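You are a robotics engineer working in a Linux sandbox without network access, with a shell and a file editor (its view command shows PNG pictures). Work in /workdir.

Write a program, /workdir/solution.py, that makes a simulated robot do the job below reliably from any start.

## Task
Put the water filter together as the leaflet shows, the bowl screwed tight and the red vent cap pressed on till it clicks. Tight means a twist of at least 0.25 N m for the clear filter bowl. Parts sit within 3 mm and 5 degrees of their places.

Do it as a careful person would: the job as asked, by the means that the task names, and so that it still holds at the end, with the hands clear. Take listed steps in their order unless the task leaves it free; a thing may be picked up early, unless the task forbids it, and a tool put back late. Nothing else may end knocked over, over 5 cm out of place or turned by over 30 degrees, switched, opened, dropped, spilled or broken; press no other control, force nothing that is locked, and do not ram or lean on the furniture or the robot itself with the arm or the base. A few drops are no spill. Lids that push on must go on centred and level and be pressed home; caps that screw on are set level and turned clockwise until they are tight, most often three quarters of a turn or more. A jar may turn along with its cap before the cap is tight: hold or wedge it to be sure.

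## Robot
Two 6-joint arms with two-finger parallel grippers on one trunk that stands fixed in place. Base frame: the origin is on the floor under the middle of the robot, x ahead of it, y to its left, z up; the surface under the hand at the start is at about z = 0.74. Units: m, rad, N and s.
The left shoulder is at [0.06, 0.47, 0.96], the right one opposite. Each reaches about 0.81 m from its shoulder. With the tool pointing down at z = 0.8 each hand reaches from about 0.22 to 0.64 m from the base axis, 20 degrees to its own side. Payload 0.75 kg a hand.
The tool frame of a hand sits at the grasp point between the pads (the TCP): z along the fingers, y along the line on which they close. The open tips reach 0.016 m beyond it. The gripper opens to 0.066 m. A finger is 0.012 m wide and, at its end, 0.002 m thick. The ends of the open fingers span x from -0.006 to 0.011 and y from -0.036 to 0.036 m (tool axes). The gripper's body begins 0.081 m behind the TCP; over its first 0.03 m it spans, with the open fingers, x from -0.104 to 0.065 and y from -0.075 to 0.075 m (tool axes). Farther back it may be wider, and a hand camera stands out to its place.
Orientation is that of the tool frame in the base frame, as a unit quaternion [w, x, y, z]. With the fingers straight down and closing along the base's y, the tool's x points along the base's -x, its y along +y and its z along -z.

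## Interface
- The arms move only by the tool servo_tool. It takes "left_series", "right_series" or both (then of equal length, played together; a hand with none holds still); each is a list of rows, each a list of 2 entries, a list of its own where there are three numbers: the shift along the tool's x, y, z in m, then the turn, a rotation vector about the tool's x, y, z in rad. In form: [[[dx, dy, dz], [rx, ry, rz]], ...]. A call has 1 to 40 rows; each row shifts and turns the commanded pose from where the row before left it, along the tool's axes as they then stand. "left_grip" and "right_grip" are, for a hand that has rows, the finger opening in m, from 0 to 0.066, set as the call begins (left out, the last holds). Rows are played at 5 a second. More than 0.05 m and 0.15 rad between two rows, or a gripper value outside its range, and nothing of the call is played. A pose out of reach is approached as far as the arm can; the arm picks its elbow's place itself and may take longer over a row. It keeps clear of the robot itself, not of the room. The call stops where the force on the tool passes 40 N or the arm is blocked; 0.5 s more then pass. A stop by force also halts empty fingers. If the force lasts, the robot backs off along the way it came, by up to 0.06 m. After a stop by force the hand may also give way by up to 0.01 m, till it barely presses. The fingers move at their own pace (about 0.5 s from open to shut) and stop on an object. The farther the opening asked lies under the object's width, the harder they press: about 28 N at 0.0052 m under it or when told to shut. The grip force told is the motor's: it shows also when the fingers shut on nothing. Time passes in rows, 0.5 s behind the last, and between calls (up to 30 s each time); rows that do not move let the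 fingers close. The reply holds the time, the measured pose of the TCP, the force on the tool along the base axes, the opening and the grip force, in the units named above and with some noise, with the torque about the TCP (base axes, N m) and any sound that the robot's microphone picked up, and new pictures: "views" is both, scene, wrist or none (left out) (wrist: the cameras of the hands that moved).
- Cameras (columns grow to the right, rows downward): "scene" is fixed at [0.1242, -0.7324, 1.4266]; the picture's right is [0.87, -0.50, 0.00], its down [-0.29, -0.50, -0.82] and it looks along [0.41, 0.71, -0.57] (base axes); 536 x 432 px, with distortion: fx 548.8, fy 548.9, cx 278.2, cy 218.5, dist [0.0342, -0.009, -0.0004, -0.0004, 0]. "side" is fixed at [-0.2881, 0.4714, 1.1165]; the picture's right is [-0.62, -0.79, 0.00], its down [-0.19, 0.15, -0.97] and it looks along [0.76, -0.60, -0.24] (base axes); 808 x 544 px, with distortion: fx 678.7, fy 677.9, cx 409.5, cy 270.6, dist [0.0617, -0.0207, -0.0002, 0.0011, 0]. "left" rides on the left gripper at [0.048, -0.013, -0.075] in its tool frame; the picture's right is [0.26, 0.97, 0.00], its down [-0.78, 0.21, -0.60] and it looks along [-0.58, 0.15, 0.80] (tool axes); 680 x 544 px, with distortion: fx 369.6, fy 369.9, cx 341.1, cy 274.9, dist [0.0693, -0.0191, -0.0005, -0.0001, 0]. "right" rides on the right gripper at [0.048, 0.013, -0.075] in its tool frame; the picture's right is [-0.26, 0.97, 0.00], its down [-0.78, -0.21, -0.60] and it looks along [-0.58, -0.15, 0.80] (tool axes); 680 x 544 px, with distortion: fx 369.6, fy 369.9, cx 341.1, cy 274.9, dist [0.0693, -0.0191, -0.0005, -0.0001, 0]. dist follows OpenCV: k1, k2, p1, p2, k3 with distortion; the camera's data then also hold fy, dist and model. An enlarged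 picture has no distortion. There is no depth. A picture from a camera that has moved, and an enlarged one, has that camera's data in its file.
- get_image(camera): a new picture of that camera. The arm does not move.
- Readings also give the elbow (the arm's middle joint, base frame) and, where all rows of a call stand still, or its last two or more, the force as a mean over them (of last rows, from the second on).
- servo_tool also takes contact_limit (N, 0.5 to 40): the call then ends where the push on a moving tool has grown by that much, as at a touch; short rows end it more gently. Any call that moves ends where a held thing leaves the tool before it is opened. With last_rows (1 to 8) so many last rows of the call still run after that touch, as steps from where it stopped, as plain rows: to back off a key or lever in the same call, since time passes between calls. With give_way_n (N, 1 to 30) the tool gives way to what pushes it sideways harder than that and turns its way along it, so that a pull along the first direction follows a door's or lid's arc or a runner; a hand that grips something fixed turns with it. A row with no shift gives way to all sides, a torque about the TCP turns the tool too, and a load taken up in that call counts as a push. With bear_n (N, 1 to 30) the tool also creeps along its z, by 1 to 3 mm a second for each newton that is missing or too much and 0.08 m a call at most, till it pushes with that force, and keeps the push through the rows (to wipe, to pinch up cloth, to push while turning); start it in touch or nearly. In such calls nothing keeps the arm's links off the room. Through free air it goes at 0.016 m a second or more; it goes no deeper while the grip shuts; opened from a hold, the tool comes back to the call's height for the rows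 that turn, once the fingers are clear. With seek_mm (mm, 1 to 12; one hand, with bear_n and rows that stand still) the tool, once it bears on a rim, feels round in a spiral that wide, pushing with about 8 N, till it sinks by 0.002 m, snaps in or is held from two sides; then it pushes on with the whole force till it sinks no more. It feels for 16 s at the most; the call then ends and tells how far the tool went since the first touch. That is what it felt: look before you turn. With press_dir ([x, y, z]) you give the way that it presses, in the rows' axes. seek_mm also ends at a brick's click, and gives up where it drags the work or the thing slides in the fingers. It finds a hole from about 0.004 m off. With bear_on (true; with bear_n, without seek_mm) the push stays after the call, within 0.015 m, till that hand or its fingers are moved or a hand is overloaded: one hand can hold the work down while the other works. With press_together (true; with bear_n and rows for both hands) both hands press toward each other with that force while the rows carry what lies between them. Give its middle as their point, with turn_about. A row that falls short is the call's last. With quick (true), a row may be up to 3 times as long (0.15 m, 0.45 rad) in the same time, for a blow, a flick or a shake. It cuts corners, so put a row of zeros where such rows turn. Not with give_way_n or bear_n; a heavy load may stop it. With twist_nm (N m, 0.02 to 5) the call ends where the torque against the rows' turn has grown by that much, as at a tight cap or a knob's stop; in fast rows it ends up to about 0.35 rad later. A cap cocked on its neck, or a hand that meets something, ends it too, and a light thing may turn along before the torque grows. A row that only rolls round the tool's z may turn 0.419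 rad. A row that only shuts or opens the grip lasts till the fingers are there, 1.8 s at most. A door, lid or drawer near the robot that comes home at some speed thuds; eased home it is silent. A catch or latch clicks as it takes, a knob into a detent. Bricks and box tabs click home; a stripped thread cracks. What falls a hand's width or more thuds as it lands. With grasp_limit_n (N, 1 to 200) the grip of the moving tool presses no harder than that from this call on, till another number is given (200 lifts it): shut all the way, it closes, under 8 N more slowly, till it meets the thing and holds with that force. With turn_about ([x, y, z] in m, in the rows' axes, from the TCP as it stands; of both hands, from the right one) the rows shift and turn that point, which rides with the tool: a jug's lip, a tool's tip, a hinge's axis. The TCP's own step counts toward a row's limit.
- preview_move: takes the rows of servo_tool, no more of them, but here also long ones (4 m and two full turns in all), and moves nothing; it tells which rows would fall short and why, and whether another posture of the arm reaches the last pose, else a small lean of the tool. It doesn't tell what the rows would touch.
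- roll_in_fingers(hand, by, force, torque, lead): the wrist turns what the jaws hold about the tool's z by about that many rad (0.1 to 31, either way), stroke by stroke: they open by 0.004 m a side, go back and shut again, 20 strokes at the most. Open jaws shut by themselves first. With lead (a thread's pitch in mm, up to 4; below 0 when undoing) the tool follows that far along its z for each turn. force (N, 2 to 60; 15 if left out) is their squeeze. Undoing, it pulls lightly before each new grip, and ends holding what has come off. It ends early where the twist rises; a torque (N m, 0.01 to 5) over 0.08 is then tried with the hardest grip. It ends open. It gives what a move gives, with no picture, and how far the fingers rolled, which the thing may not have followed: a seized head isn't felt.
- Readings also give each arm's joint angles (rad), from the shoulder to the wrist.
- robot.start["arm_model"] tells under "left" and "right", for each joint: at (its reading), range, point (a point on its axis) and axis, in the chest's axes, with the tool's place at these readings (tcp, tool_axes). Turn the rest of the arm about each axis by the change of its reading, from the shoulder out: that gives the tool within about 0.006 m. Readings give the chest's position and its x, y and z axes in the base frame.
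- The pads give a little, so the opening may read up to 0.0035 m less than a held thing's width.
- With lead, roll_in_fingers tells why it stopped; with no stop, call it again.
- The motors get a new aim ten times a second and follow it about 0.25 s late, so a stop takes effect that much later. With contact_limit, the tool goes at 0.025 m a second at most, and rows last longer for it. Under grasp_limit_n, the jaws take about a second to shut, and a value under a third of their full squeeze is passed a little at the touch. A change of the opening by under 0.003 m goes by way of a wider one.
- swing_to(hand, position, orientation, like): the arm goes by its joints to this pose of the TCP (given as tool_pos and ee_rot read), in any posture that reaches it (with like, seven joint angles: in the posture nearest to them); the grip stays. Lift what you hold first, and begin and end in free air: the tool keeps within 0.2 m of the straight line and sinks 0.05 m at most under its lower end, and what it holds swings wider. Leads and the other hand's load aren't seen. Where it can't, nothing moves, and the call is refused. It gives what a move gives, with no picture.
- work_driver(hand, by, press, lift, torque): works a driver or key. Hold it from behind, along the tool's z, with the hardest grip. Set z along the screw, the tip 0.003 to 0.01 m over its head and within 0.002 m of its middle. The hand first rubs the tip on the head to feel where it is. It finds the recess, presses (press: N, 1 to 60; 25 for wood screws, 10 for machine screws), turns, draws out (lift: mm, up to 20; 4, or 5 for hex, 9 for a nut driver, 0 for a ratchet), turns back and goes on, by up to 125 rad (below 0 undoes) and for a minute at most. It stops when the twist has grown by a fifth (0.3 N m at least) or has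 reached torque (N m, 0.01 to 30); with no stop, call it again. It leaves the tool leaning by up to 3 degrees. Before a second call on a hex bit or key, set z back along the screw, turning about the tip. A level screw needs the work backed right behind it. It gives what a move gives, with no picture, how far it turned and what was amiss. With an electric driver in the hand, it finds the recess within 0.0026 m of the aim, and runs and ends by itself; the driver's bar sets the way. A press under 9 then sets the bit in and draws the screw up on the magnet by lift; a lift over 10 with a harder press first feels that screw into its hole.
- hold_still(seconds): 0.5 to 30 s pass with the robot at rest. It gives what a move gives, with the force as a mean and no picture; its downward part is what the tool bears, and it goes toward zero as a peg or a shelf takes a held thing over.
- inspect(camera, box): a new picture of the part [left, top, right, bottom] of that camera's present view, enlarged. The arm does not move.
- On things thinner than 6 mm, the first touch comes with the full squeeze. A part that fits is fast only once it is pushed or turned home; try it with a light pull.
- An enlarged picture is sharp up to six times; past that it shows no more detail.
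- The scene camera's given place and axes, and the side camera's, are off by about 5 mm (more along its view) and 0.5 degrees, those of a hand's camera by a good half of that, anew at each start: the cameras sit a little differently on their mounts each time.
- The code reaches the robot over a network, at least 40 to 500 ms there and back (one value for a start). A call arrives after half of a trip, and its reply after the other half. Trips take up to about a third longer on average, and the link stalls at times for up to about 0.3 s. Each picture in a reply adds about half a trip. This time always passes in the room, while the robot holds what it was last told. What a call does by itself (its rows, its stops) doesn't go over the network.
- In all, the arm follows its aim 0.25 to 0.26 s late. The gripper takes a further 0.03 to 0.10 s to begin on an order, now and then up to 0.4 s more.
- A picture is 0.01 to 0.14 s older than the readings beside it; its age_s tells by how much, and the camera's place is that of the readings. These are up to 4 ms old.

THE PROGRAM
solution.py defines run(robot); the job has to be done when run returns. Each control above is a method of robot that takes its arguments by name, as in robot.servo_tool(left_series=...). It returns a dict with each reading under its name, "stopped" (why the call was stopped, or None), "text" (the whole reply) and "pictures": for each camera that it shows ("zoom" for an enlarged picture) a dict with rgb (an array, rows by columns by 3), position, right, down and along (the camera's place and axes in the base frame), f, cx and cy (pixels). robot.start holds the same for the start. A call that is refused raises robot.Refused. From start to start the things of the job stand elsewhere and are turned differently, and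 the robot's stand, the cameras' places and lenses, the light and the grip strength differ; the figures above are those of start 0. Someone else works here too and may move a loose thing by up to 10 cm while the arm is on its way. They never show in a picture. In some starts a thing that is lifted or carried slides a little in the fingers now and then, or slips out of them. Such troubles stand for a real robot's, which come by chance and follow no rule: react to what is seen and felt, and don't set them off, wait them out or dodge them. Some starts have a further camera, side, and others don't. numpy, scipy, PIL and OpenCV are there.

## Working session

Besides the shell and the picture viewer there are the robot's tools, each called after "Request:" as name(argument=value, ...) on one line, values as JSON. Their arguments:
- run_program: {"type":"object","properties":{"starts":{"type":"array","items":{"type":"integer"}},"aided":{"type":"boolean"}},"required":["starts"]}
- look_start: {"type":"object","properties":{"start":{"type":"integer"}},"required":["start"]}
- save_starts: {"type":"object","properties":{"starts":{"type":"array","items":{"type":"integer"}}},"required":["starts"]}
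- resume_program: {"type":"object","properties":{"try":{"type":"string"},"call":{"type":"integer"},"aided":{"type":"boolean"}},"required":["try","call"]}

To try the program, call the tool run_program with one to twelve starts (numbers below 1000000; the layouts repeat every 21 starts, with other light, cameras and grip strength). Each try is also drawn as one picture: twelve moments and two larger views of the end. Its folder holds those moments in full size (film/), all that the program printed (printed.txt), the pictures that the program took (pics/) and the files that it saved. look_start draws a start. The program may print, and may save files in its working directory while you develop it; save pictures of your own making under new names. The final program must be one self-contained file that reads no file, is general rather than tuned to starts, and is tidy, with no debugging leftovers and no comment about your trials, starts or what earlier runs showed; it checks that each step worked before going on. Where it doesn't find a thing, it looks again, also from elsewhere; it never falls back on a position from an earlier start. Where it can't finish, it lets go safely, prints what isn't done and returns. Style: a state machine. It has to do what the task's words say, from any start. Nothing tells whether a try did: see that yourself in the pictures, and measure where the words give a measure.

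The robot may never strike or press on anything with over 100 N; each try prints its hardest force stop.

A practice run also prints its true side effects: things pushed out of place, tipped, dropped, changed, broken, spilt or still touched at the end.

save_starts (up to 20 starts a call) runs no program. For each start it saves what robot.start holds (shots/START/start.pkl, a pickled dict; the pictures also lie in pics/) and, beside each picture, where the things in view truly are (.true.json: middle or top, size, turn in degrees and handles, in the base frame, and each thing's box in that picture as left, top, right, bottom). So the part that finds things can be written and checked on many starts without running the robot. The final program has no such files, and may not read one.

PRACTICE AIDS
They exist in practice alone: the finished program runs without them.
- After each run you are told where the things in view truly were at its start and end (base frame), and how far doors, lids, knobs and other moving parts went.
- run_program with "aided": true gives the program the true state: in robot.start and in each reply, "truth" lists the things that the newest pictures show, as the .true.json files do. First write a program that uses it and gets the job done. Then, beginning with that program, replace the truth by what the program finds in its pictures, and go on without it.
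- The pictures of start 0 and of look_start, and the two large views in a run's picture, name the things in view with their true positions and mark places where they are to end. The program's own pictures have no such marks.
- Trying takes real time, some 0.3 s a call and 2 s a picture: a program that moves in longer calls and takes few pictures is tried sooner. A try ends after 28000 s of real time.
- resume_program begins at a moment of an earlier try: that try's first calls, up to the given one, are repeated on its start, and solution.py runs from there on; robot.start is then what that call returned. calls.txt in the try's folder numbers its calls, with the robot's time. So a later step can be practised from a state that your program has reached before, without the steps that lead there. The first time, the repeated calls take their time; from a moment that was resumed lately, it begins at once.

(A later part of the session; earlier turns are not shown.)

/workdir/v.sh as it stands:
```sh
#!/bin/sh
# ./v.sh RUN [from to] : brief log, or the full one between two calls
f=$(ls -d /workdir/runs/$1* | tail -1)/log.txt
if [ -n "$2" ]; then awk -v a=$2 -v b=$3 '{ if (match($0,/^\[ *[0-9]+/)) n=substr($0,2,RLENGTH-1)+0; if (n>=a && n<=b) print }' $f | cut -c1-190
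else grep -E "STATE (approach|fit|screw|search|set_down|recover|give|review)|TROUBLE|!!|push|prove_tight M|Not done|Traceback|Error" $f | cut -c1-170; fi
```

```bash
cd /workdir && ls runs | tail -12 && cat tmp/t9.out | head -100
```

```text
038_start14
038_start5
038_start6
039_start6
040_start1002
040_start1003
045_start1003
045_start1004
045_start1005
045_start1006
045_start1007
045_start1009
1000 11 leaf 0.769 0.099 -89 head110 ring010 yellow111 green110 bowl101 cap100 H 0.519 0.150 0 err 1 1 1 1 1 8.0s
1001 11 leaf 0.664 -0.130 -98 head111 ring001 yellow100 green100 bowl101 cap110 H 0.509 -0.056 -0 err 11 8 6 14 6 7.9s
1002 11 leaf 0.774 -0.028 -79 head111 ring101 yellow101 green110 bowl111 cap110 H 0.519 -0.052 -0 err 4 4 1 2 1 9.5s
1003 11 leaf 0.766 0.009 -108 head101 ring110 yellow101 green110 bowl110 cap110 H 0.520 0.053 1 err 4 0 3 1 3 8.6s
1004 11 leaf 0.774 -0.067 -119 head110 ring001 yellow101 green110 bowl101 cap110 H 0.532 -0.049 -0 err 11 12 12 14 12 7.5s
1005 11 leaf 0.666 -0.413 -149 head101 ring010 yellow111 green100 bowl101 cap101 H 0.478 -0.267 -45 err 5 6 6 7 5 7.7s
1006 11 leaf 0.792 0.036 -101 head111 ring111 yellow101 green110 bowl101 cap110 H 0.525 0.052 1 err 4 6 5 6 6 10.4s
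1007 11 leaf 0.698 0.136 -89 head100 ring010 yellow101 green111 bowl101 cap110 H 0.523 0.051 -0 err 1 5 3 4 4 6.8s
1008 11 leaf 0.765 -0.088 -83 head101 ring110 yellow111 green010 bowl100 cap110 H 0.522 -0.044 0 err 6 4 5 5 4 9.1s
1009 11 leaf 0.760 -0.064 -95 head101 ring111 yellow101 green110 bowl101 cap110 H 0.515 -0.052 -1 err 6 7 2 7 3 8.8s
1010 11 leaf 0.730 -0.091 -88 head101 ring110 yellow101 green111 bowl111 cap111 H 0.517 -0.048 0 err 3 2 3 3 4 10.8s
1011 11 leaf 0.791 -0.068 -97 head101 ring001 yellow111 green110 bowl101 cap110 H 0.518 -0.050 0 err 3 3 1 3 2 8.6s
1012 11 leaf 0.813 0.098 -75 head111 ring101 yellow111 green110 bowl101 cap110 H 0.570 -0.002 -1 err 3 2 2 4 2 21.0s
1013 11 leaf 0.730 -0.158 -97 head101 ring111 yellow101 green110 bowl101 cap110 H 0.520 -0.051 0 err 2 2 1 3 3 26.3s
1014 11 leaf 0.796 0.023 -98 head100 ring110 yellow100 green100 bowl100 cap110 H 0.568 -0.098 -0 err 3 3 3 3 4 25.6s
1015 11 leaf 0.755 0.075 -75 head101 ring011 yellow101 green110 bowl110 cap100 H 0.524 -0.052 -0 err 4 4 4 4 4 23.9s
1016 11 leaf 0.807 -0.022 -91 head101 ring110 yellow101 green101 bowl101 cap110 H 0.525 -0.000 -0 err 4 4 4 4 4 12.0s
1017 11 leaf 0.825 0.011 -92 head101 ring110 yellow101 green110 bowl101 cap110 H 0.568 0.049 -0 err 1 3 1 3 3 8.6s
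1018 11 leaf 0.779 -0.010 -92 head101 ring001 yellow110 green011 bowl111 cap111 H 0.527 -0.001 1 err 8 7 6 6 6 8.5s
1019 11 leaf 0.696 -0.069 -98 head110 ring110 yellow101 green001 bowl101 cap110 H 0.524 0.041 -1 err 6 8 9 8 7 9.6s
1020 11 leaf 0.776 -0.012 -97 head110 ring110 yellow101 green110 bowl101 cap111 H 0.524 0.051 1 err 3 4 4 4 4 10.0s
1021 11 leaf 0.766 0.096 -88 head110 ring010 yellow101 green110 bowl101 cap100 H 0.527 0.143 -3 err 3 8 8 9 9 8.5s
1022 11 leaf 0.682 -0.129 -98 head101 ring111 yellow111 green110 bowl101 cap110 H 0.521 -0.052 -0 err 2 3 3 2 3 10.6s
1023 11 leaf 0.750 -0.025 -85 head111 ring101 yellow101 green110 bowl101 cap110 H 0.514 -0.051 0 err 7 6 6 7 5 9.6s
1024 11 leaf 0.765 0.011 -108 head111 ring110 yellow101 green111 bowl110 cap110 H 0.523 0.058 -0 err 7 6 7 7 7 10.9s
1025 11 leaf 0.745 -0.057 -112 head100 ring001 yellow101 green110 bowl101 cap110 H 0.519 -0.046 0 err 4 5 5 4 5 8.8s
1026 11 leaf 0.682 -0.411 -152 head101 ring010 yellow110 green110 bowl101 cap101 H 0.472 -0.271 -45 err 8 8 9 9 9 8.4s
1027 11 leaf 0.794 0.038 -101 head111 ring011 yellow111 green110 bowl101 cap110 H 0.523 0.052 0 err 3 5 4 3 4 10.5s
1028 11 leaf 0.681 0.141 -89 head101 ring010 yellow101 green111 bowl--- cap110 H 0.515 0.052 0 err 5 4 4 - 4 10.9s
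1029 11 leaf 0.752 -0.086 -84 head101 ring110 yellow111 green110 bowl101 cap110 H 0.520 -0.047 -1 err 3 1 3 1 2 8.6s
1030 11 leaf 0.767 -0.064 -95 head101 ring111 yellow001 green110 bowl101 cap110 H 0.520 -0.048 -0 err 2 1 2 1 2 13.5s
1031 11 leaf 0.726 -0.091 -88 head101 ring110 yellow101 green111 bowl111 cap111 H 0.517 -0.055 0 err 6 8 6 7 6 9.8s
1032 11 leaf 0.791 -0.063 -98 head101 ring101 yellow111 green110 bowl101 cap110 H 0.519 -0.047 -0 err 3 3 2 2 2 12.4s
1033 11 leaf 0.808 0.105 -75 head111 ring001 yellow111 green110 bowl101 cap100 H 0.566 0.003 0 err 4 4 7 3 7 10.4s
1034 11 leaf 0.730 -0.161 -97 head101 ring111 yellow101 green110 bowl101 cap110 H 0.519 -0.052 -0 err 2 4 3 6 2 10.0s
1035 11 leaf 0.797 0.020 -98 head101 ring111 yellow111 green101 bowl101 cap100 H 0.571 -0.096 -0 err 4 3 3 2 6 11.3s
1036 11 leaf 0.756 0.080 -72 head101 ring111 yellow101 green110 bowl110 cap110 H 0.521 -0.052 0 err 2 3 1 1 1 10.3s
1037 11 leaf 0.780 -0.018 -91 head111 ring110 yellow111 green111 bowl101 cap110 H 0.519 -0.001 0 err 1 1 1 2 1 12.2s
1038 11 leaf 0.827 0.008 -91 head101 ring110 yellow101 green100 bowl101 cap110 H 0.569 0.041 -0 err 7 10 8 10 7 8.9s
1039 11 leaf 0.771 -0.007 -98 head101 ring101 yellow110 green111 bowl100 cap010 H 0.522 -0.001 -0 err 4 4 3 2 3 9.1s
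20040 11 leaf 0.803 0.016 -102 head101 ring111 yellow111 green101 bowl101 cap100 H 0.568 -0.100 -0 err 2 2 2 3 3 9.6s
20041 11 leaf 0.760 0.081 -75 head101 ring111 yellow101 green110 bowl110 cap100 H 0.521 -0.044 0 err 6 5 6 7 6 9.2s
20042 11 leaf 0.790 -0.016 -91 head111 ring110 yellow111 green101 bowl101 cap110 H 0.520 0.007 0 err 7 4 4 4 7 12.1s
20043 11 leaf 0.825 0.037 -90 head100 ring110 yellow101 green100 bowl101 cap110 H 0.569 0.049 0 err 2 2 1 2 3 7.7s
20044 11 leaf 0.768 0.004 -97 head101 ring101 yellow110 green111 bowl111 cap110 H 0.530 -0.001 -0 err 10 12 10 10 11 10.2s
20045 11 leaf 0.681 -0.043 -98 head111 ring111 yellow101 green101 bowl111 cap110 H 0.519 0.052 -0 err 3 2 2 1 3 11.1s
20046 11 leaf 0.769 -0.012 -100 head110 ring110 yellow101 green110 bowl101 cap111 H 0.514 0.051 -0 err 6 7 4 8 7 9.1s
20047 11 leaf 0.768 0.086 -90 head110 ring111 yellow111 green110 bowl101 cap111 H 0.520 0.147 -0 err 3 3 3 5 4 9.9s
20048 11 leaf 0.590 -0.089 -75 head--- ring011 yellow110 green110 bowl101 cap110 err 3 3 3 2 1 5.9s
20049 11 leaf 0.768 -0.025 -84 head111 ring101 yellow101 green110 bowl101 cap110 H 0.524 -0.048 0 err 5 5 5 4 6 10.9s
20050 11 leaf 0.763 0.005 -109 head101 ring110 yellow101 green111 bowl111 cap100 H 0.516 0.053 0 err 6 4 5 5 6 10.1s
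20051 11 leaf 0.743 -0.057 -113 head100 ring101 yellow101 green110 bowl101 cap110 H 0.525 -0.047 0 err 6 6 5 7 6 8.5s
20052 11 leaf 0.689 -0.419 -149 head101 ring100 yellow100 green101 bowl101 cap101 H 0.466 -0.261 -45 err 9 7 8 8 8 8.8s
20053 11 leaf 0.798 -0.129 -64 head101 ring001 yellow101 green100 bowl101 cap100 H 0.531 0.047 0 err 11 15 10 14 8 7.9s
20054 11 leaf 0.694 0.143 -88 head101 ring110 yellow101 green111 bowl111 cap110 H 0.522 0.056 -0 err 7 5 7 6 7 11.3s
20055 11 leaf 0.756 -0.091 -84 head101 ring110 yellow111 green110 bowl101 cap110 H 0.519 -0.049 0 err 1 1 1 2 1 10.6s
20056 11 leaf 0.756 -0.063 -95 head101 ring011 yellow101 green110 bowl101 cap110 H 0.520 -0.051 -0 err 3 4 1 4 1 10.4s
20057 11 leaf 0.745 -0.091 -90 head110 ring110 yellow101 green110 bowl111 cap110 H 0.522 -0.050 1 err 3 4 2 3 2 10.2s
20058 11 leaf 0.787 -0.066 -97 head100 ring101 yellow110 green111 bowl101 cap110 H 0.517 -0.050 0 err 2 3 2 2 3 9.9s
20059 11 leaf 0.826 0.111 -74 head101 ring101 yellow111 green110 bowl101 cap110 H 0.570 0.003 1 err 2 1 3 4 4 12.5s
300060 11 leaf 0.778 -0.015 -99 head110 ring111 yellow101 green110 bowl101 cap101 H 0.518 0.056 0 err 6 5 7 5 5 11.1s
300061 11 leaf 0.769 0.099 -90 head110 ring110 yellow100 green110 bowl101 cap110 H 0.521 0.149 -0 err 1 2 3 5 2 10.6s
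300062 11 leaf 0.667 -0.123 -98 head101 ring011 yellow110 green110 bowl101 cap110 H 0.516 -0.052 0 err 4 5 4 4 5 10.2s
300063 11 leaf 0.765 -0.016 -84 head111 ring101 yellow101 green111 bowl101 cap110 H 0.519 -0.045 1 err 6 5 6 5 9 10.8s
300064 11 leaf 0.781 -0.001 -109 head101 ring110 yellow101 green111 bowl111 cap110 H 0.523 0.053 0 err 2 4 3 3 2 11.5s
300065 11 leaf 0.759 -0.071 -113 head111 ring001 yellow101 green110 bowl101 cap110 H 0.522 -0.049 -0 err 4 3 3 6 3 10.0s
300066 11 leaf 0.675 -0.413 -149 head101 ring--- yellow100 green101 bowl101 cap101 H 0.469 -0.267 -45 err - 5 7 7 8 9.0s
300067 11 leaf 0.797 0.039 -100 head011 ring011 yellow101 green110 bowl101 cap110 H 0.529 0.052 -0 err 8 8 11 7 14 9.0s
300068 11 leaf 0.692 0.127 -88 head111 ring110 yellow101 green111 bowl101 cap110 H 0.519 0.052 -0 err 3 2 2 2 4 10.9s
300069 11 leaf 0.762 -0.086 -83 head101 ring111 yellow110 green110 bowl101 cap110 H 0.523 -0.042 -2 err 10 10 12 7 10 9.5s
300070 11 leaf 0.758 -0.069 -95 head101 ring111 yellow101 green110 bowl101 cap110 H 0.513 -0.049 -1 err 7 8 3 8 4 8.9s
300071 11 leaf 0.726 -0.082 -85 head111 ring110 yellow101 green111 bowl111 cap111 H 0.525 -0.053 0 err 4 7 5 6 5 11.5s
300072 11 leaf 0.803 -0.065 -97 head101 ring101 yellow111 green110 bowl101 cap110 H 0.524 -0.047 -0 err 4 4 5 5 5 9.4s
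300073 11 leaf 0.813 0.093 -74 head101 ring101 yellow111 green110 bowl101 cap100 H 0.566 0.002 0 err 2 4 6 2 6 9.8s
300074 11 leaf 0.735 -0.138 -97 head101 ring111 yellow101 green110 bowl--- cap110 H 0.524 -0.050 -1 err 3 1 6 - 5 8.9s
300075 11 leaf 0.823 0.007 -104 head101 ring010 yellow101 green101 bowl101 cap110 H 0.569 -0.104 -1 err 1 4 5 6 2 8.2s
300076 11 leaf 0.750 0.073 -74 head101 ring110 yellow111 green110 bowl111 cap100 H 0.519 -0.047 0 err 4 1 5 3 4 8.7s
300077 11 leaf 0.792 -0.014 -91 head100 ring010 yellow111 green111 bowl101 cap110 H 0.520 0.005 -0 err 5 5 5 4 5 8.9s
300078 11 leaf 0.822 0.007 -90 head101 ring110 yellow101 green110 bowl101 cap110 H 0.564 0.050 -0 err 6 7 6 8 5 7.7s
300079 11 leaf 0.770 -0.016 -88 head101 ring101 yellow110 green111 bowl111 cap111 H 0.518 -0.002 0 err 2 2 2 3 3 8.8s
```

```bash
cd /workdir && ./v.sh 045_start1005 75 100 | cut -c1-260 | head -80; wc -l src/*.py
```

```text
[ 76 213.8]      obs head scene ok sup 0.89 n 24 sur 0.1 d(mm) [ 0.1 -0.1  0. ] rot 0.0
[ 76 213.8]      obs head right ok sup 0.70 n 83 sur 1.0 d(mm) [0.1 0.  0. ] rot 0.0
[ 76 213.8]      obs head left ok sup 0.85 n 35 sur 0.6 d(mm) [-0.2 -0.1 -0.4] rot 0.0
[ 76 213.8]      obs head side ok sup 0.83 n 38 sur 0.3 d(mm) [ 0.1 -0.1 -0.2] rot 0.0
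[ 76 213.8]      obs green scene ok sup 1.00 n 30 sur 0.3 d(mm) [0.3 0.  0.1] rot 0.0
[ 76 213.8]      obs green right ok sup 1.00 n 41 sur 0.1 d(mm) [ 0. -0.  0.] rot 0.0
[ 76 213.8]      obs green left ok sup 1.00 n 30 sur 0.1 d(mm) [ 0.1  0.  -0. ] rot 0.0
[ 76 213.8]      obs green side ok sup 1.00 n 30 sur 0.1 d(mm) [ 0.   0.  -0.1] rot 0.0
[ 76 213.8]      obs bowl scene ok sup 0.77 n 63 sur 0.2 d(mm) [0.  0.  0.3] rot 0.0
[ 76 213.8]      obs bowl left ok sup 0.88 n 70 sur 0.7 d(mm) [-0.5 -0.  -0.1] rot 0.0
[ 76 213.8]      obs bowl side ok sup 0.72 n 52 sur 0.7 d(mm) [-0.6  0.4  0.3] rot 0.0
[ 76 213.8]      obs cap scene NO sup 1.00 n 12 sur 0.2 d(mm) [ 0.1 -0.1  0.2] rot 0.0
[ 76 213.8]      obs cap right ok sup 0.96 n 23 sur 1.8 d(mm) [ 0.4 -0.6  0.2] rot 0.0
[ 76 213.8]      obs cap side ok sup 1.00 n 25 sur 0.5 d(mm) [ 0.3 -0.  -0.2] rot 0.0
[ 76 213.8]   >> green est [ 513.5 -132.8  756. ] tilt 0.0 foot-head [ 39.8 132.6  -0. ] | true(76) [ 514. -129.  756.] tilt 0 yaw 73.0
[ 76 213.8]   >> bowl est [ 392.8 -375.7  799.3] tilt 0.0 foot-head [ -80.9 -110.2    0. ] | true(76) [ 393. -371.  799.] tilt 0 yaw -53.0
[ 76 213.8]   >> cap est [ 480.9 -333.7  748.5] tilt 0.0 foot-head [  7.2 -68.2  -0. ] | true(76) [ 481. -330.  748.] tilt 0 yaw 115.0
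[ 76 213.8] missing [] cpu 1.0
[ 76 213.8] STATE choose None None 
[ 76 213.8] cpu 10.0
[ 76 213.8] STATE approach green right cost 0.3 lean 30 side 1 az 51 26 spot None
[ 77 230.7]    mv right to [ 495. -156.  816.] err [ 0.2 -0.5 -1.1] deg [-0.3  0.2 -0.3] b [-0.5  0.1  1. ] F [-6 -3 -1] M [ 0.01  0.04 -0.04] op 65.9/0
[ 77 230.7]    travel right q [ 0.55  0.57  1.69  0.46  0.41 -0.66] op 65.9 cpu 0.5
[ 78 232.0]      obs green right ok sup 0.98 n 108 sur 1.1 d(mm) [ 0.  -0.6  0.3] rot 0.0
[ 79 235.7]    mv right to [ 505. -145.  790.] err [ 0.3  0.3 -0.8] deg [-0.2 -0.1 -0.1] b [0. 0. 0.] F [-3 -2 -2] M [ 0.11 -0.32 -0.17] op 65.9/0
[ 80 236.9]      obs green right ok sup 0.96 n 127 sur 1.1 d(mm) [-0.4 -0.1  0.1] rot 0.0
[ 81 240.4]    mv right to [ 514. -133.  764.] err [1.2 0.4 0.1] deg [-0.1 -0.3 -0.1] b [-0.2 -0.1  0.4] F [ 2  1 -3] M [ 0.09 -0.31 -0.14] op 65.9/0
[ 81 240.4]   >> green est [ 513.3 -133.4  756. ] tilt 0.0 foot-head [ 39.7 132.1   0. ] | true(81) [ 514. -129.  756.] tilt 0 yaw 73.0
[ 81 240.4] STATE lift green right 
[ 83 245.1]    !! servo_tool ['stopped in row 6 (right hand): the held thing left the tool; the commanded pose is now the measured one']
[ 83 245.1]    mv right to [ 514. -131.  795.] err [ 0.6 -0.8 -0.1] deg [-0.  -0.1  0. ] b [-0.7 -0.3  0.2] F [2 1 1] M [-0.11  0.32  0.14] op 0.0/26
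[ 83 245.1] TROUBLE in lift the right hand is held back
[ 83 245.1] PRINT Setback: the right hand is held back.
[ 83 245.1] STATE recover green right 
[ 85 249.3]    mv right to [ 516. -132.  828.] err [ 5.5  1.3 11.5] deg [ 0.7 -1.1 -0.3] b [-0.7 -0.3  0.2] F [ 2  1 -1] M [-0.08  0.05  0.08] op 65.9/0
[ 87 256.2]    mv right to [ 255. -364. 1000.] err [1.2 0.8 0.4] deg [ 0.1 -0.1 -0. ] b [-0.7 -0.3  0.2] F [3 2 1] M [ 0.02 -0.23  0.  ] op 65.9/0
[ 87 256.2]    travel right q [ 0.53 -0.67  2.39  0.01  1.07  0.14] op 65.9 cpu 0.7
[ 87 256.2] STATE review green right 
[ 91 256.2]      obs head scene* ok sup 0.73 n 97 sur 1.1 d(mm) [-0.2 -0.9  0.1] rot 0.1
[ 91 256.2]      obs yellow scene* ok sup 1.00 n 75 sur 1.5 d(mm) [-0.4  0.1  1.1] rot 0.1
[ 91 256.2]      obs head right* ok sup 0.74 n 112 sur 1.0 d(mm) [-0.4  0.  -0.1] rot 0.1
[ 91 256.2]      obs yellow right* ok sup 0.97 n 106 sur 1.0 d(mm) [-0.1 -0.2  0.4] rot 0.0
[ 91 256.2]      obs head left* ok sup 0.90 n 148 sur 0.2 d(mm) [ 0.  -0.   0.1] rot 0.0
[ 91 256.2]      obs yellow left* ok sup 0.96 n 99 sur 1.4 d(mm) [0.2 0.3 0. ] rot 0.1
[ 91 256.2]      obs head side* ok sup 0.77 n 122 sur 1.2 d(mm) [-0.6  0.1 -0.2] rot 0.2
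[ 91 256.2]      obs yellow side* ok sup 0.97 n 102 sur 0.8 d(mm) [0.1 0.1 0.1] rot 0.1
[ 91 256.2]    recognise green False cpu 3.2
[ 91 256.2]      obs green scene* NO sup 0.00 n 0 sur 0.0 d(mm) [0. 0. 0.] rot 0.0
[ 91 256.2]      obs green right* NO sup 0.00 n 0 sur 0.0 d(mm) [0. 0. 0.] rot 0.0
[ 91 256.2]      obs green left* NO sup 0.00 n 0 sur 0.0 d(mm) [0. 0. 0.] rot 0.0
[ 91 256.2]      obs green side* NO sup 0.00 n 0 sur 0.0 d(mm) [0. 0. 0.] rot 0.0
[ 91 256.2] STATE survey green right 
[ 95 267.1]      obs head scene ok sup 0.82 n 33 sur 0.2 d(mm) [ 0.   0.1 -0. ] rot 0.0
[ 95 267.1]      obs head right ok sup 0.78 n 50 sur 0.9 d(mm) [-0.2 -0.2 -0.3] rot 0.0
[ 95 267.1]      obs head left ok sup 0.90 n 37 sur 0.6 d(mm) [-0.2 -0.1 -0.3] rot 0.0
[ 95 267.1]      obs head side ok sup 0.82 n 37 sur 0.3 d(mm) [ 0.2  0.  -0.1] rot 0.0
[ 95 267.1]      obs green scene ok sup 1.00 n 30 sur 0.0 d(mm) [ 0.2 -0.  -0. ] rot 0.0
[ 95 267.1]      obs green scene ok sup 1.00 n 30 sur 0.0 d(mm) [ 0. -0. -0.] rot 0.0
[ 95 267.1]      obs green right ok sup 1.00 n 16 sur 0.7 d(mm) [-0.9  0.  -0.2] rot 0.0
[ 95 267.1]      obs green left ok sup 0.97 n 29 sur 0.3 d(mm) [ 0.2  0.1 -0.1] rot 0.0
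[ 95 267.1]      obs green side ok sup 1.00 n 30 sur 0.2 d(mm) [ 0.1 -0.1  0. ] rot 0.0
[ 95 267.1]      obs bowl scene ok sup 0.74 n 55 sur 0.1 d(mm) [0.1 0.1 0. ] rot 0.0
[ 95 267.1]      obs bowl right ok sup 0.82 n 120 sur 0.4 d(mm) [-0.1 -0.   0. ] rot 0.0
[ 95 267.1]      obs bowl left ok sup 0.88 n 72 sur 0.7 d(mm) [-0.5 -0.1 -0.1] rot 0.0
[ 95 267.1]      obs bowl side ok sup 0.77 n 57 sur 0.3 d(mm) [-0.2  0.1  0.2] rot 0.0
[ 95 267.1]      obs cap scene ok sup 1.00 n 24 sur 0.1 d(mm) [ 0.  0. -0.] rot 0.0
[ 95 267.1]      obs cap right NO sup 0.43 n 13 sur 0.5 d(mm) [-0.1 -0.2 -0.1] rot 0.0
[ 95 267.1]      obs cap side ok sup 1.00 n 25 sur 0.4 d(mm) [ 0.3 -0.1 -0.2] rot 0.0
[ 95 267.1]   >> green est [ 506.7 -134.1  756. ] tilt 0.0 foot-head [ 33.1 131.5   0. ] | true(95) [ 507. -130.  756.] tilt 0 yaw 75.0
[ 95 267.1]   >> bowl est [ 392.7 -375.7  799.3] tilt 0.0 foot-head [ -80.8 -110.2    0. ] | true(95) [ 393. -371.  799.] tilt 0 yaw -53.0
[ 95 267.1]   >> cap est [ 480.8 -333.8  748.5] tilt 0.0 foot-head [  7.3 -68.2  -0. ] | true(95) [ 481. -330.  748.] tilt 0 yaw 115.0
[ 95 267.1] missing [] cpu 2.6
[ 95 267.1] STATE choose None None 
[ 95 267.1] cpu 9.6
[ 95 267.1] STATE approach green right cost 0.7 lean 25 side 1 az 36 26 spot None
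[ 96 285.5]    mv right to [ 487. -149.  818.] err [-1.1  0.8  0. ] deg [ 0.3  0.  -0.1] b [0. 0. 0.] F [ 2  2 -1] M [-0.07  0.18  0.01] op 65.9/0
[ 96 285.5]    travel right q [0.63 0.57 1.65 0.06 0.48 0.01] op 65.9 cpu 0.6
[ 97 286.8]      obs green right ok sup 1.00 n 109 sur 0.5 d(mm) [-0.1 -0.4  0.1] rot 0.0
[ 98 290.6]    mv right to [ 497. -141.  791.] err [ 1.7 -0.9  0.6] deg [-0.1 -0.  -0.3] b [0. 0. 0.] F [ 2  2 -1] M [-0.11  0.12  0.03] op 65.9/0
[ 99 291.8]      obs green right ok sup 1.00 n 132 sur 0.7 d(mm) [-0.2 -0.1  0.1] rot 0.0
   194 src/1_base.py
   270 src/2_vision.py
   336 src/3_scene.py
   200 src/4_arm.py
   357 src/5_room.py
   163 src/6_cell.py
   538 src/7_job.py
   205 src/debug.py
   225 src/v0.py
  2488 total
```

```bash
cd /workdir; for r in runs/045_*; do echo $r; grep -i "twist" $r/log.txt | tail -4 | cut -c1-170; done; cat src/1_base.py
```

```text
runs/045_start1003
[199 468.7] turned 1079.2 short 0.6 twist 0.09 M [-0.21 -0.44  0.09] F [-9.5  8.8 -8.3] op 57.1
[200 470.2] turned 1082.3 short 1.5 twist 0.23 M [ 0.16 -0.64  0.32] F [-16.   11.9  -7. ] op 57.1
[201 471.8] turned 1085.2 short 2.6 twist 0.39 M [ 0.2  -0.51  0.52] F [-10.7   8.   -5.9] op 57.1
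[202 473.4] turned 1087.7 short 4.2 twist 0.63 M [0.35 0.43 0.56] F [ 14.6 -13.8   1.8] op 57.1
runs/045_start1004
[209 544.6] turned 1106.6 short 1.6 twist 0.24 M [-0.45  0.22  0.14] F [10.5 10.5  1.7] op 57.6
[210 546.4] turned 1109.3 short 2.8 twist 0.44 M [-0.02 -0.26  0.39] F [ 5.1  4.3 -0.3] op 57.6
[214 554.9] turned 1110.3 short 3.0 twist 0.47 M [-0.05 -0.4   0.33] F [ 0.8  0.8 -1. ] op 57.6
[215 556.7] turned 1113.6 short 3.7 twist 0.57 M [ 0.2  -0.19  0.59] F [ 7.1  5.1 -4.3] op 57.6
runs/045_start1005
[221 654.6] turned 1076.9 short 3.0 twist 0.36 M [-0.34  0.12  0.32] F [ 2.1  0.7 -0.6] op 57.5
[222 656.7] turned 1081.5 short 2.5 twist 0.29 M [ 0.26 -0.38  0.38] F [ 3.6  1.  -2. ] op 57.0
[223 658.7] turned 1084.7 short 3.3 twist 0.39 M [-0.02 -0.51  0.52] F [ 4.6  3.5 -3.6] op 56.7
[224 660.8] turned 1087.4 short 4.5 twist 0.55 M [0.4  0.37 0.92] F [12.6  4.4 -2.7] op 56.7
runs/045_start1006
[204 487.5] turned 1067.4 short 0.6 twist 0.09 M [-0.43 -0.14  0.05] F [-2.7  3.5 -0.4] op 57.3
[209 498.1] turned 1070.1 short 1.3 twist 0.20 M [ 0.08 -0.23  0.2 ] F [ 1.5 -3.1 -0.6] op 57.6
[210 499.8] turned 1073.2 short 2.2 twist 0.34 M [0.31 0.26 0.5 ] F [ 15.3 -16.6   1.1] op 57.6
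[211 501.4] turned 1076.1 short 3.4 twist 0.51 M [ 0.02 -0.41  0.6 ] F [-6.1  5.4 -0.1] op 57.8
runs/045_start1007
[209 496.6] turned 1075.7 short 0.4 twist 0.07 M [-0.46 -0.34 -0.09] F [-6.6  6.9 -0.2] op 57.5
[210 498.3] turned 1079.2 short 0.9 twist 0.13 M [0.39 0.04 0.23] F [ 12.7 -13.2  -0.5] op 57.5
[211 499.9] turned 1082.1 short 2.0 twist 0.30 M [-0.33 -0.29  0.26] F [-0.8  0.9  0.4] op 57.5
[212 501.6] turned 1084.6 short 3.5 twist 0.53 M [-0.22 -0.07  0.49] F [-3.1  1.4 -0.1] op 57.5
runs/045_start1009
[207 490.4] turned 1071.6 short 0.6 twist 0.10 M [0.12 0.32 0.14] F [-5.  -5.4 -0.6] op 57.4
[208 492.1] turned 1074.3 short 1.9 twist 0.29 M [-0.01  0.03  0.35] F [ 3.4  2.2 -0.3] op 57.4
[209 493.9] turned 1077.1 short 3.1 twist 0.47 M [ 0.24 -0.17  0.59] F [-1.3 -2.4  0.2] op 57.4
[210 495.5] turned 1080.4 short 3.8 twist 0.58 M [ 0.38 -0.07  0.7 ] F [ 1.7  0.5 -0.5] op 57.4
"""Assemble the water filter: seal ring, yellow and green cartridge, bowl, vent cap.

Outlines of the parts are fitted to the pictures. Every fit refines one joint estimate of where
the parts are and of how far the arms and cameras lie from their readings. A state machine picks
each part with a leaning hand, aligns it over the filter head, fits it and checks the result.
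"""
import copy
from contextlib import suppress
from dataclasses import dataclass, replace
from functools import lru_cache
from itertools import combinations, product

import cv2
import numpy as np
from scipy.ndimage import maximum_filter1d
from scipy.spatial import ConvexHull
from scipy.spatial.transform import Rotation

MM = 0.001
DEG = np.pi / 180
UP = np.array([0.0, 0.0, 1.0])
TABLE_Z = 0.74
WIDE_OPEN = 0.066
HANDS = ("left", "right")


def other_hand(hand):
    return "right" if hand == "left" else "left"


# ---------------------------------------------------------------- geometry

def norm(vector):
    return float(np.linalg.norm(vector))


def unit(vector):
    return np.asarray(vector, float) / max(norm(vector), 1e-12)


def wrap(angle):
    return (angle + np.pi) % (2 * np.pi) - np.pi


def ramp(value, low, high):
    return np.clip((value - low) / (high - low), 0.0, 1.0)


def heading(azimuth):
    return np.array([np.cos(azimuth), np.sin(azimuth), 0.0])


def turn(vector):
    return cv2.Rodrigues(np.asarray(vector, float))[0]


def turn_vector(matrix):
    return Rotation.from_matrix(matrix).as_rotvec()


def turn_between(first, second):
    """The shortest rotation that takes one unit vector to another."""
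    axis = np.cross(first, second)
    return turn(unit(axis) * np.arctan2(norm(axis), first @ second))


def pose(rotation=None, position=(0.0, 0.0, 0.0)):
    result = np.eye(4)
    if rotation is not None:
        result[:3, :3] = rotation
    result[:3, 3] = position
    return result


def nudge(vector):
    """The pose given by a rotation vector followed by a shift."""
    return pose(turn(vector[:3]), vector[3:6])


def about(point, rotation):
    return pose(rotation, point - rotation @ point)


def shifted(frame, shift):
    return pose(frame[:3, :3], frame[:3, 3] + shift)


def inverse(frame):
    return pose(frame[:3, :3].T, -frame[:3, :3].T @ frame[:3, 3])


def apply(frame, points):
    return points @ frame[:3, :3].T + frame[:3, 3]


def tilt_of(frame):
    return float(np.arccos(np.clip(frame[2, 2], -1.0, 1.0)))


def lathe(profile, count=60):
    """Points of a round body, from (radius, height) pairs in mm."""
    angle = np.linspace(0, 2 * np.pi, count, endpoint=False)
    return MM * np.concatenate([np.column_stack([r * np.cos(angle), r * np.sin(angle), np.full(count, z)])
                                for r, z in profile])


def block(size, middle, radius=0.0):
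    """Points of a box with rounded edges, from sizes in mm."""
    ball = np.zeros((1, 3))
    if radius:
        ball = radius * lathe([(np.cos(e), np.sin(e)) for e in np.linspace(-1.5, 1.5, 7)], 12)
    signs = np.array([[x, y, z] for x in (-1, 1) for y in (-1, 1) for z in (-1, 1)])
    corners = MM * (signs * (np.array(size) / 2 - radius) + middle)
    return (corners[:, None] + ball).reshape(-1, 3)


# ---------------------------------------------------------------- shapes

class Piece:
    """A convex piece of a thing. Its colour lies inside its outline, or outside if it is a hole."""

    def __init__(self, points, colour=None, hole=False, solid=True):
        self.points, self.colour, self.hole = points, colour, hole
        self.planes = None
        if solid and not hole:
            self.planes = np.unique(ConvexHull(points).equations.round(7), axis=0)

    def hides(self, eye, points):
        """Whether the piece lies between the eye and each point, all in its own frame."""
        start = self.planes[:, :3] @ eye + self.planes[:, 3] + 0.4 * MM
        rate = (points - eye) @ self.planes[:, :3].T
        crossing = -start / np.where(np.abs(rate) < 1e-12, 1e-12, rate)
        enters = np.where(rate < 0, crossing, 0.0).max(1)
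        leaves = np.where(rate >= 0, crossing, 1.0).min(1)
        return enters < np.minimum(leaves, 1.0)


@dataclass
class Shape:
    """A thing that stands on its origin, with z up its axis."""
    title: str
    colour: str
    radius: float
    height: float
    pieces: list


def cartridge(title, colour, height):
    profile = [(20.75, 0), (22, 1.25), (22, height - 1.25), (20.75, height)]
    return Shape(title, colour, 22 * MM, height * MM, [Piece(lathe(profile), colour)])


def finger(side, opening, whole):
    """The tip of a finger in the tool frame, or all of it."""
    sections = [(16.5, -1.6, 8.4, 0.0, 1.7), (-12.0, -11.3, 14.8, 2.5, 11.8)]
    if whole:
        sections += [(-47.0, -26.0, 26.0, 2.5, 27.0), (-70.0, -24.0, 24.0, 2.5, 29.0)]
    return MM * np.array([[x, side * (opening / MM / 2 + y), z] for z, x0, x1, y0, y1 in sections
                          for x in (x0, x1) for y in (y0, y1)])


BLOCK_TOP = 29.4 * MM
NECK_TOP = 52.6 * MM
TUBE_TOP = 136.7 * MM
PIPE_FOOT = 86 * MM
LEAFLET_WIDTH, LEAFLET_LEAN = 0.42, 0.152

SHAPES = {
    "head": Shape("filter head", "blue", 62 * MM, TUBE_TOP, [
        Piece(block((74.4, 99.3, 29.4), (0, 0, 14.7), 3.6), "blue"),
        Piece(lathe([(24.8, 29.4), (25.25, 40), (25.25, 50.4), (23.5, 52.6)]), "blue"),
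        Piece(lathe([(5.03, 52.6), (5.03, 135.1), (3.4, 136.7)], 36), "white"),
        Piece(block((122, 24, 4), (0, 0, 2))),
        Piece(block((14, 186, 16), (0, 0, 13)))]),
    "ring": Shape("black seal ring", "black", 29.5 * MM, 8 * MM, [
        Piece(lathe([(29.2, 0), (29.46, 0.3), (29.46, 7.6), (29.2, 7.9)]), "black", solid=False),
        Piece(lathe([(25.76, 0.4)]), "black", hole=True),
        Piece(lathe([(25.76, 7.5)]), "black", hole=True)]),
    "yellow": cartridge("yellow softener cartridge", "yellow", 48),
    "green": cartridge("green carbon cartridge", "green", 32),
    "bowl": Shape("clear filter bowl", "blue", 29.3 * MM, 118.5 * MM, [
        Piece(lathe([(29.7, 0), (30.05, 1), (30.05, 14), (29.7, 15.1)]), "blue"),
        Piece(lathe([(29.2, 15.1)]), "blue", hole=True),
        Piece(lathe([(29.2, 15.1), (29.2, 105.8), (26.6, 108.4)]), "glass"),
        Piece(lathe([(4.2, 108.4), (4.2, 117.8), (3.5, 118.5)], 36), "steel")]),
    "cap": Shape("red vent cap", "red", 9.2 * MM, 17 * MM, [
        Piece(lathe([(8.7, 0), (9.2, 2.5), (9.2, 12.5), (8.7, 14.5), (7.4, 16.9)], 48), "red")]),
    "leaflet": Shape("leaflet", "white", 0.21, 0.265, [
        Piece(MM * np.array([[x, y, z] for y in (-210, 210) for x, z in ((0, 0), (4, 0), (152, 265), (156, 265))]))]),
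}
PARTS = ("ring", "yellow", "green", "bowl", "cap")

# On the head, the bowl's blue collar cannot be told from the blue neck: only glass and stud count there.
BOWL_ON_HEAD = [Piece(lathe([(30, 0), (30, 25)]))] + SHAPES["bowl"].pieces[2:]
```

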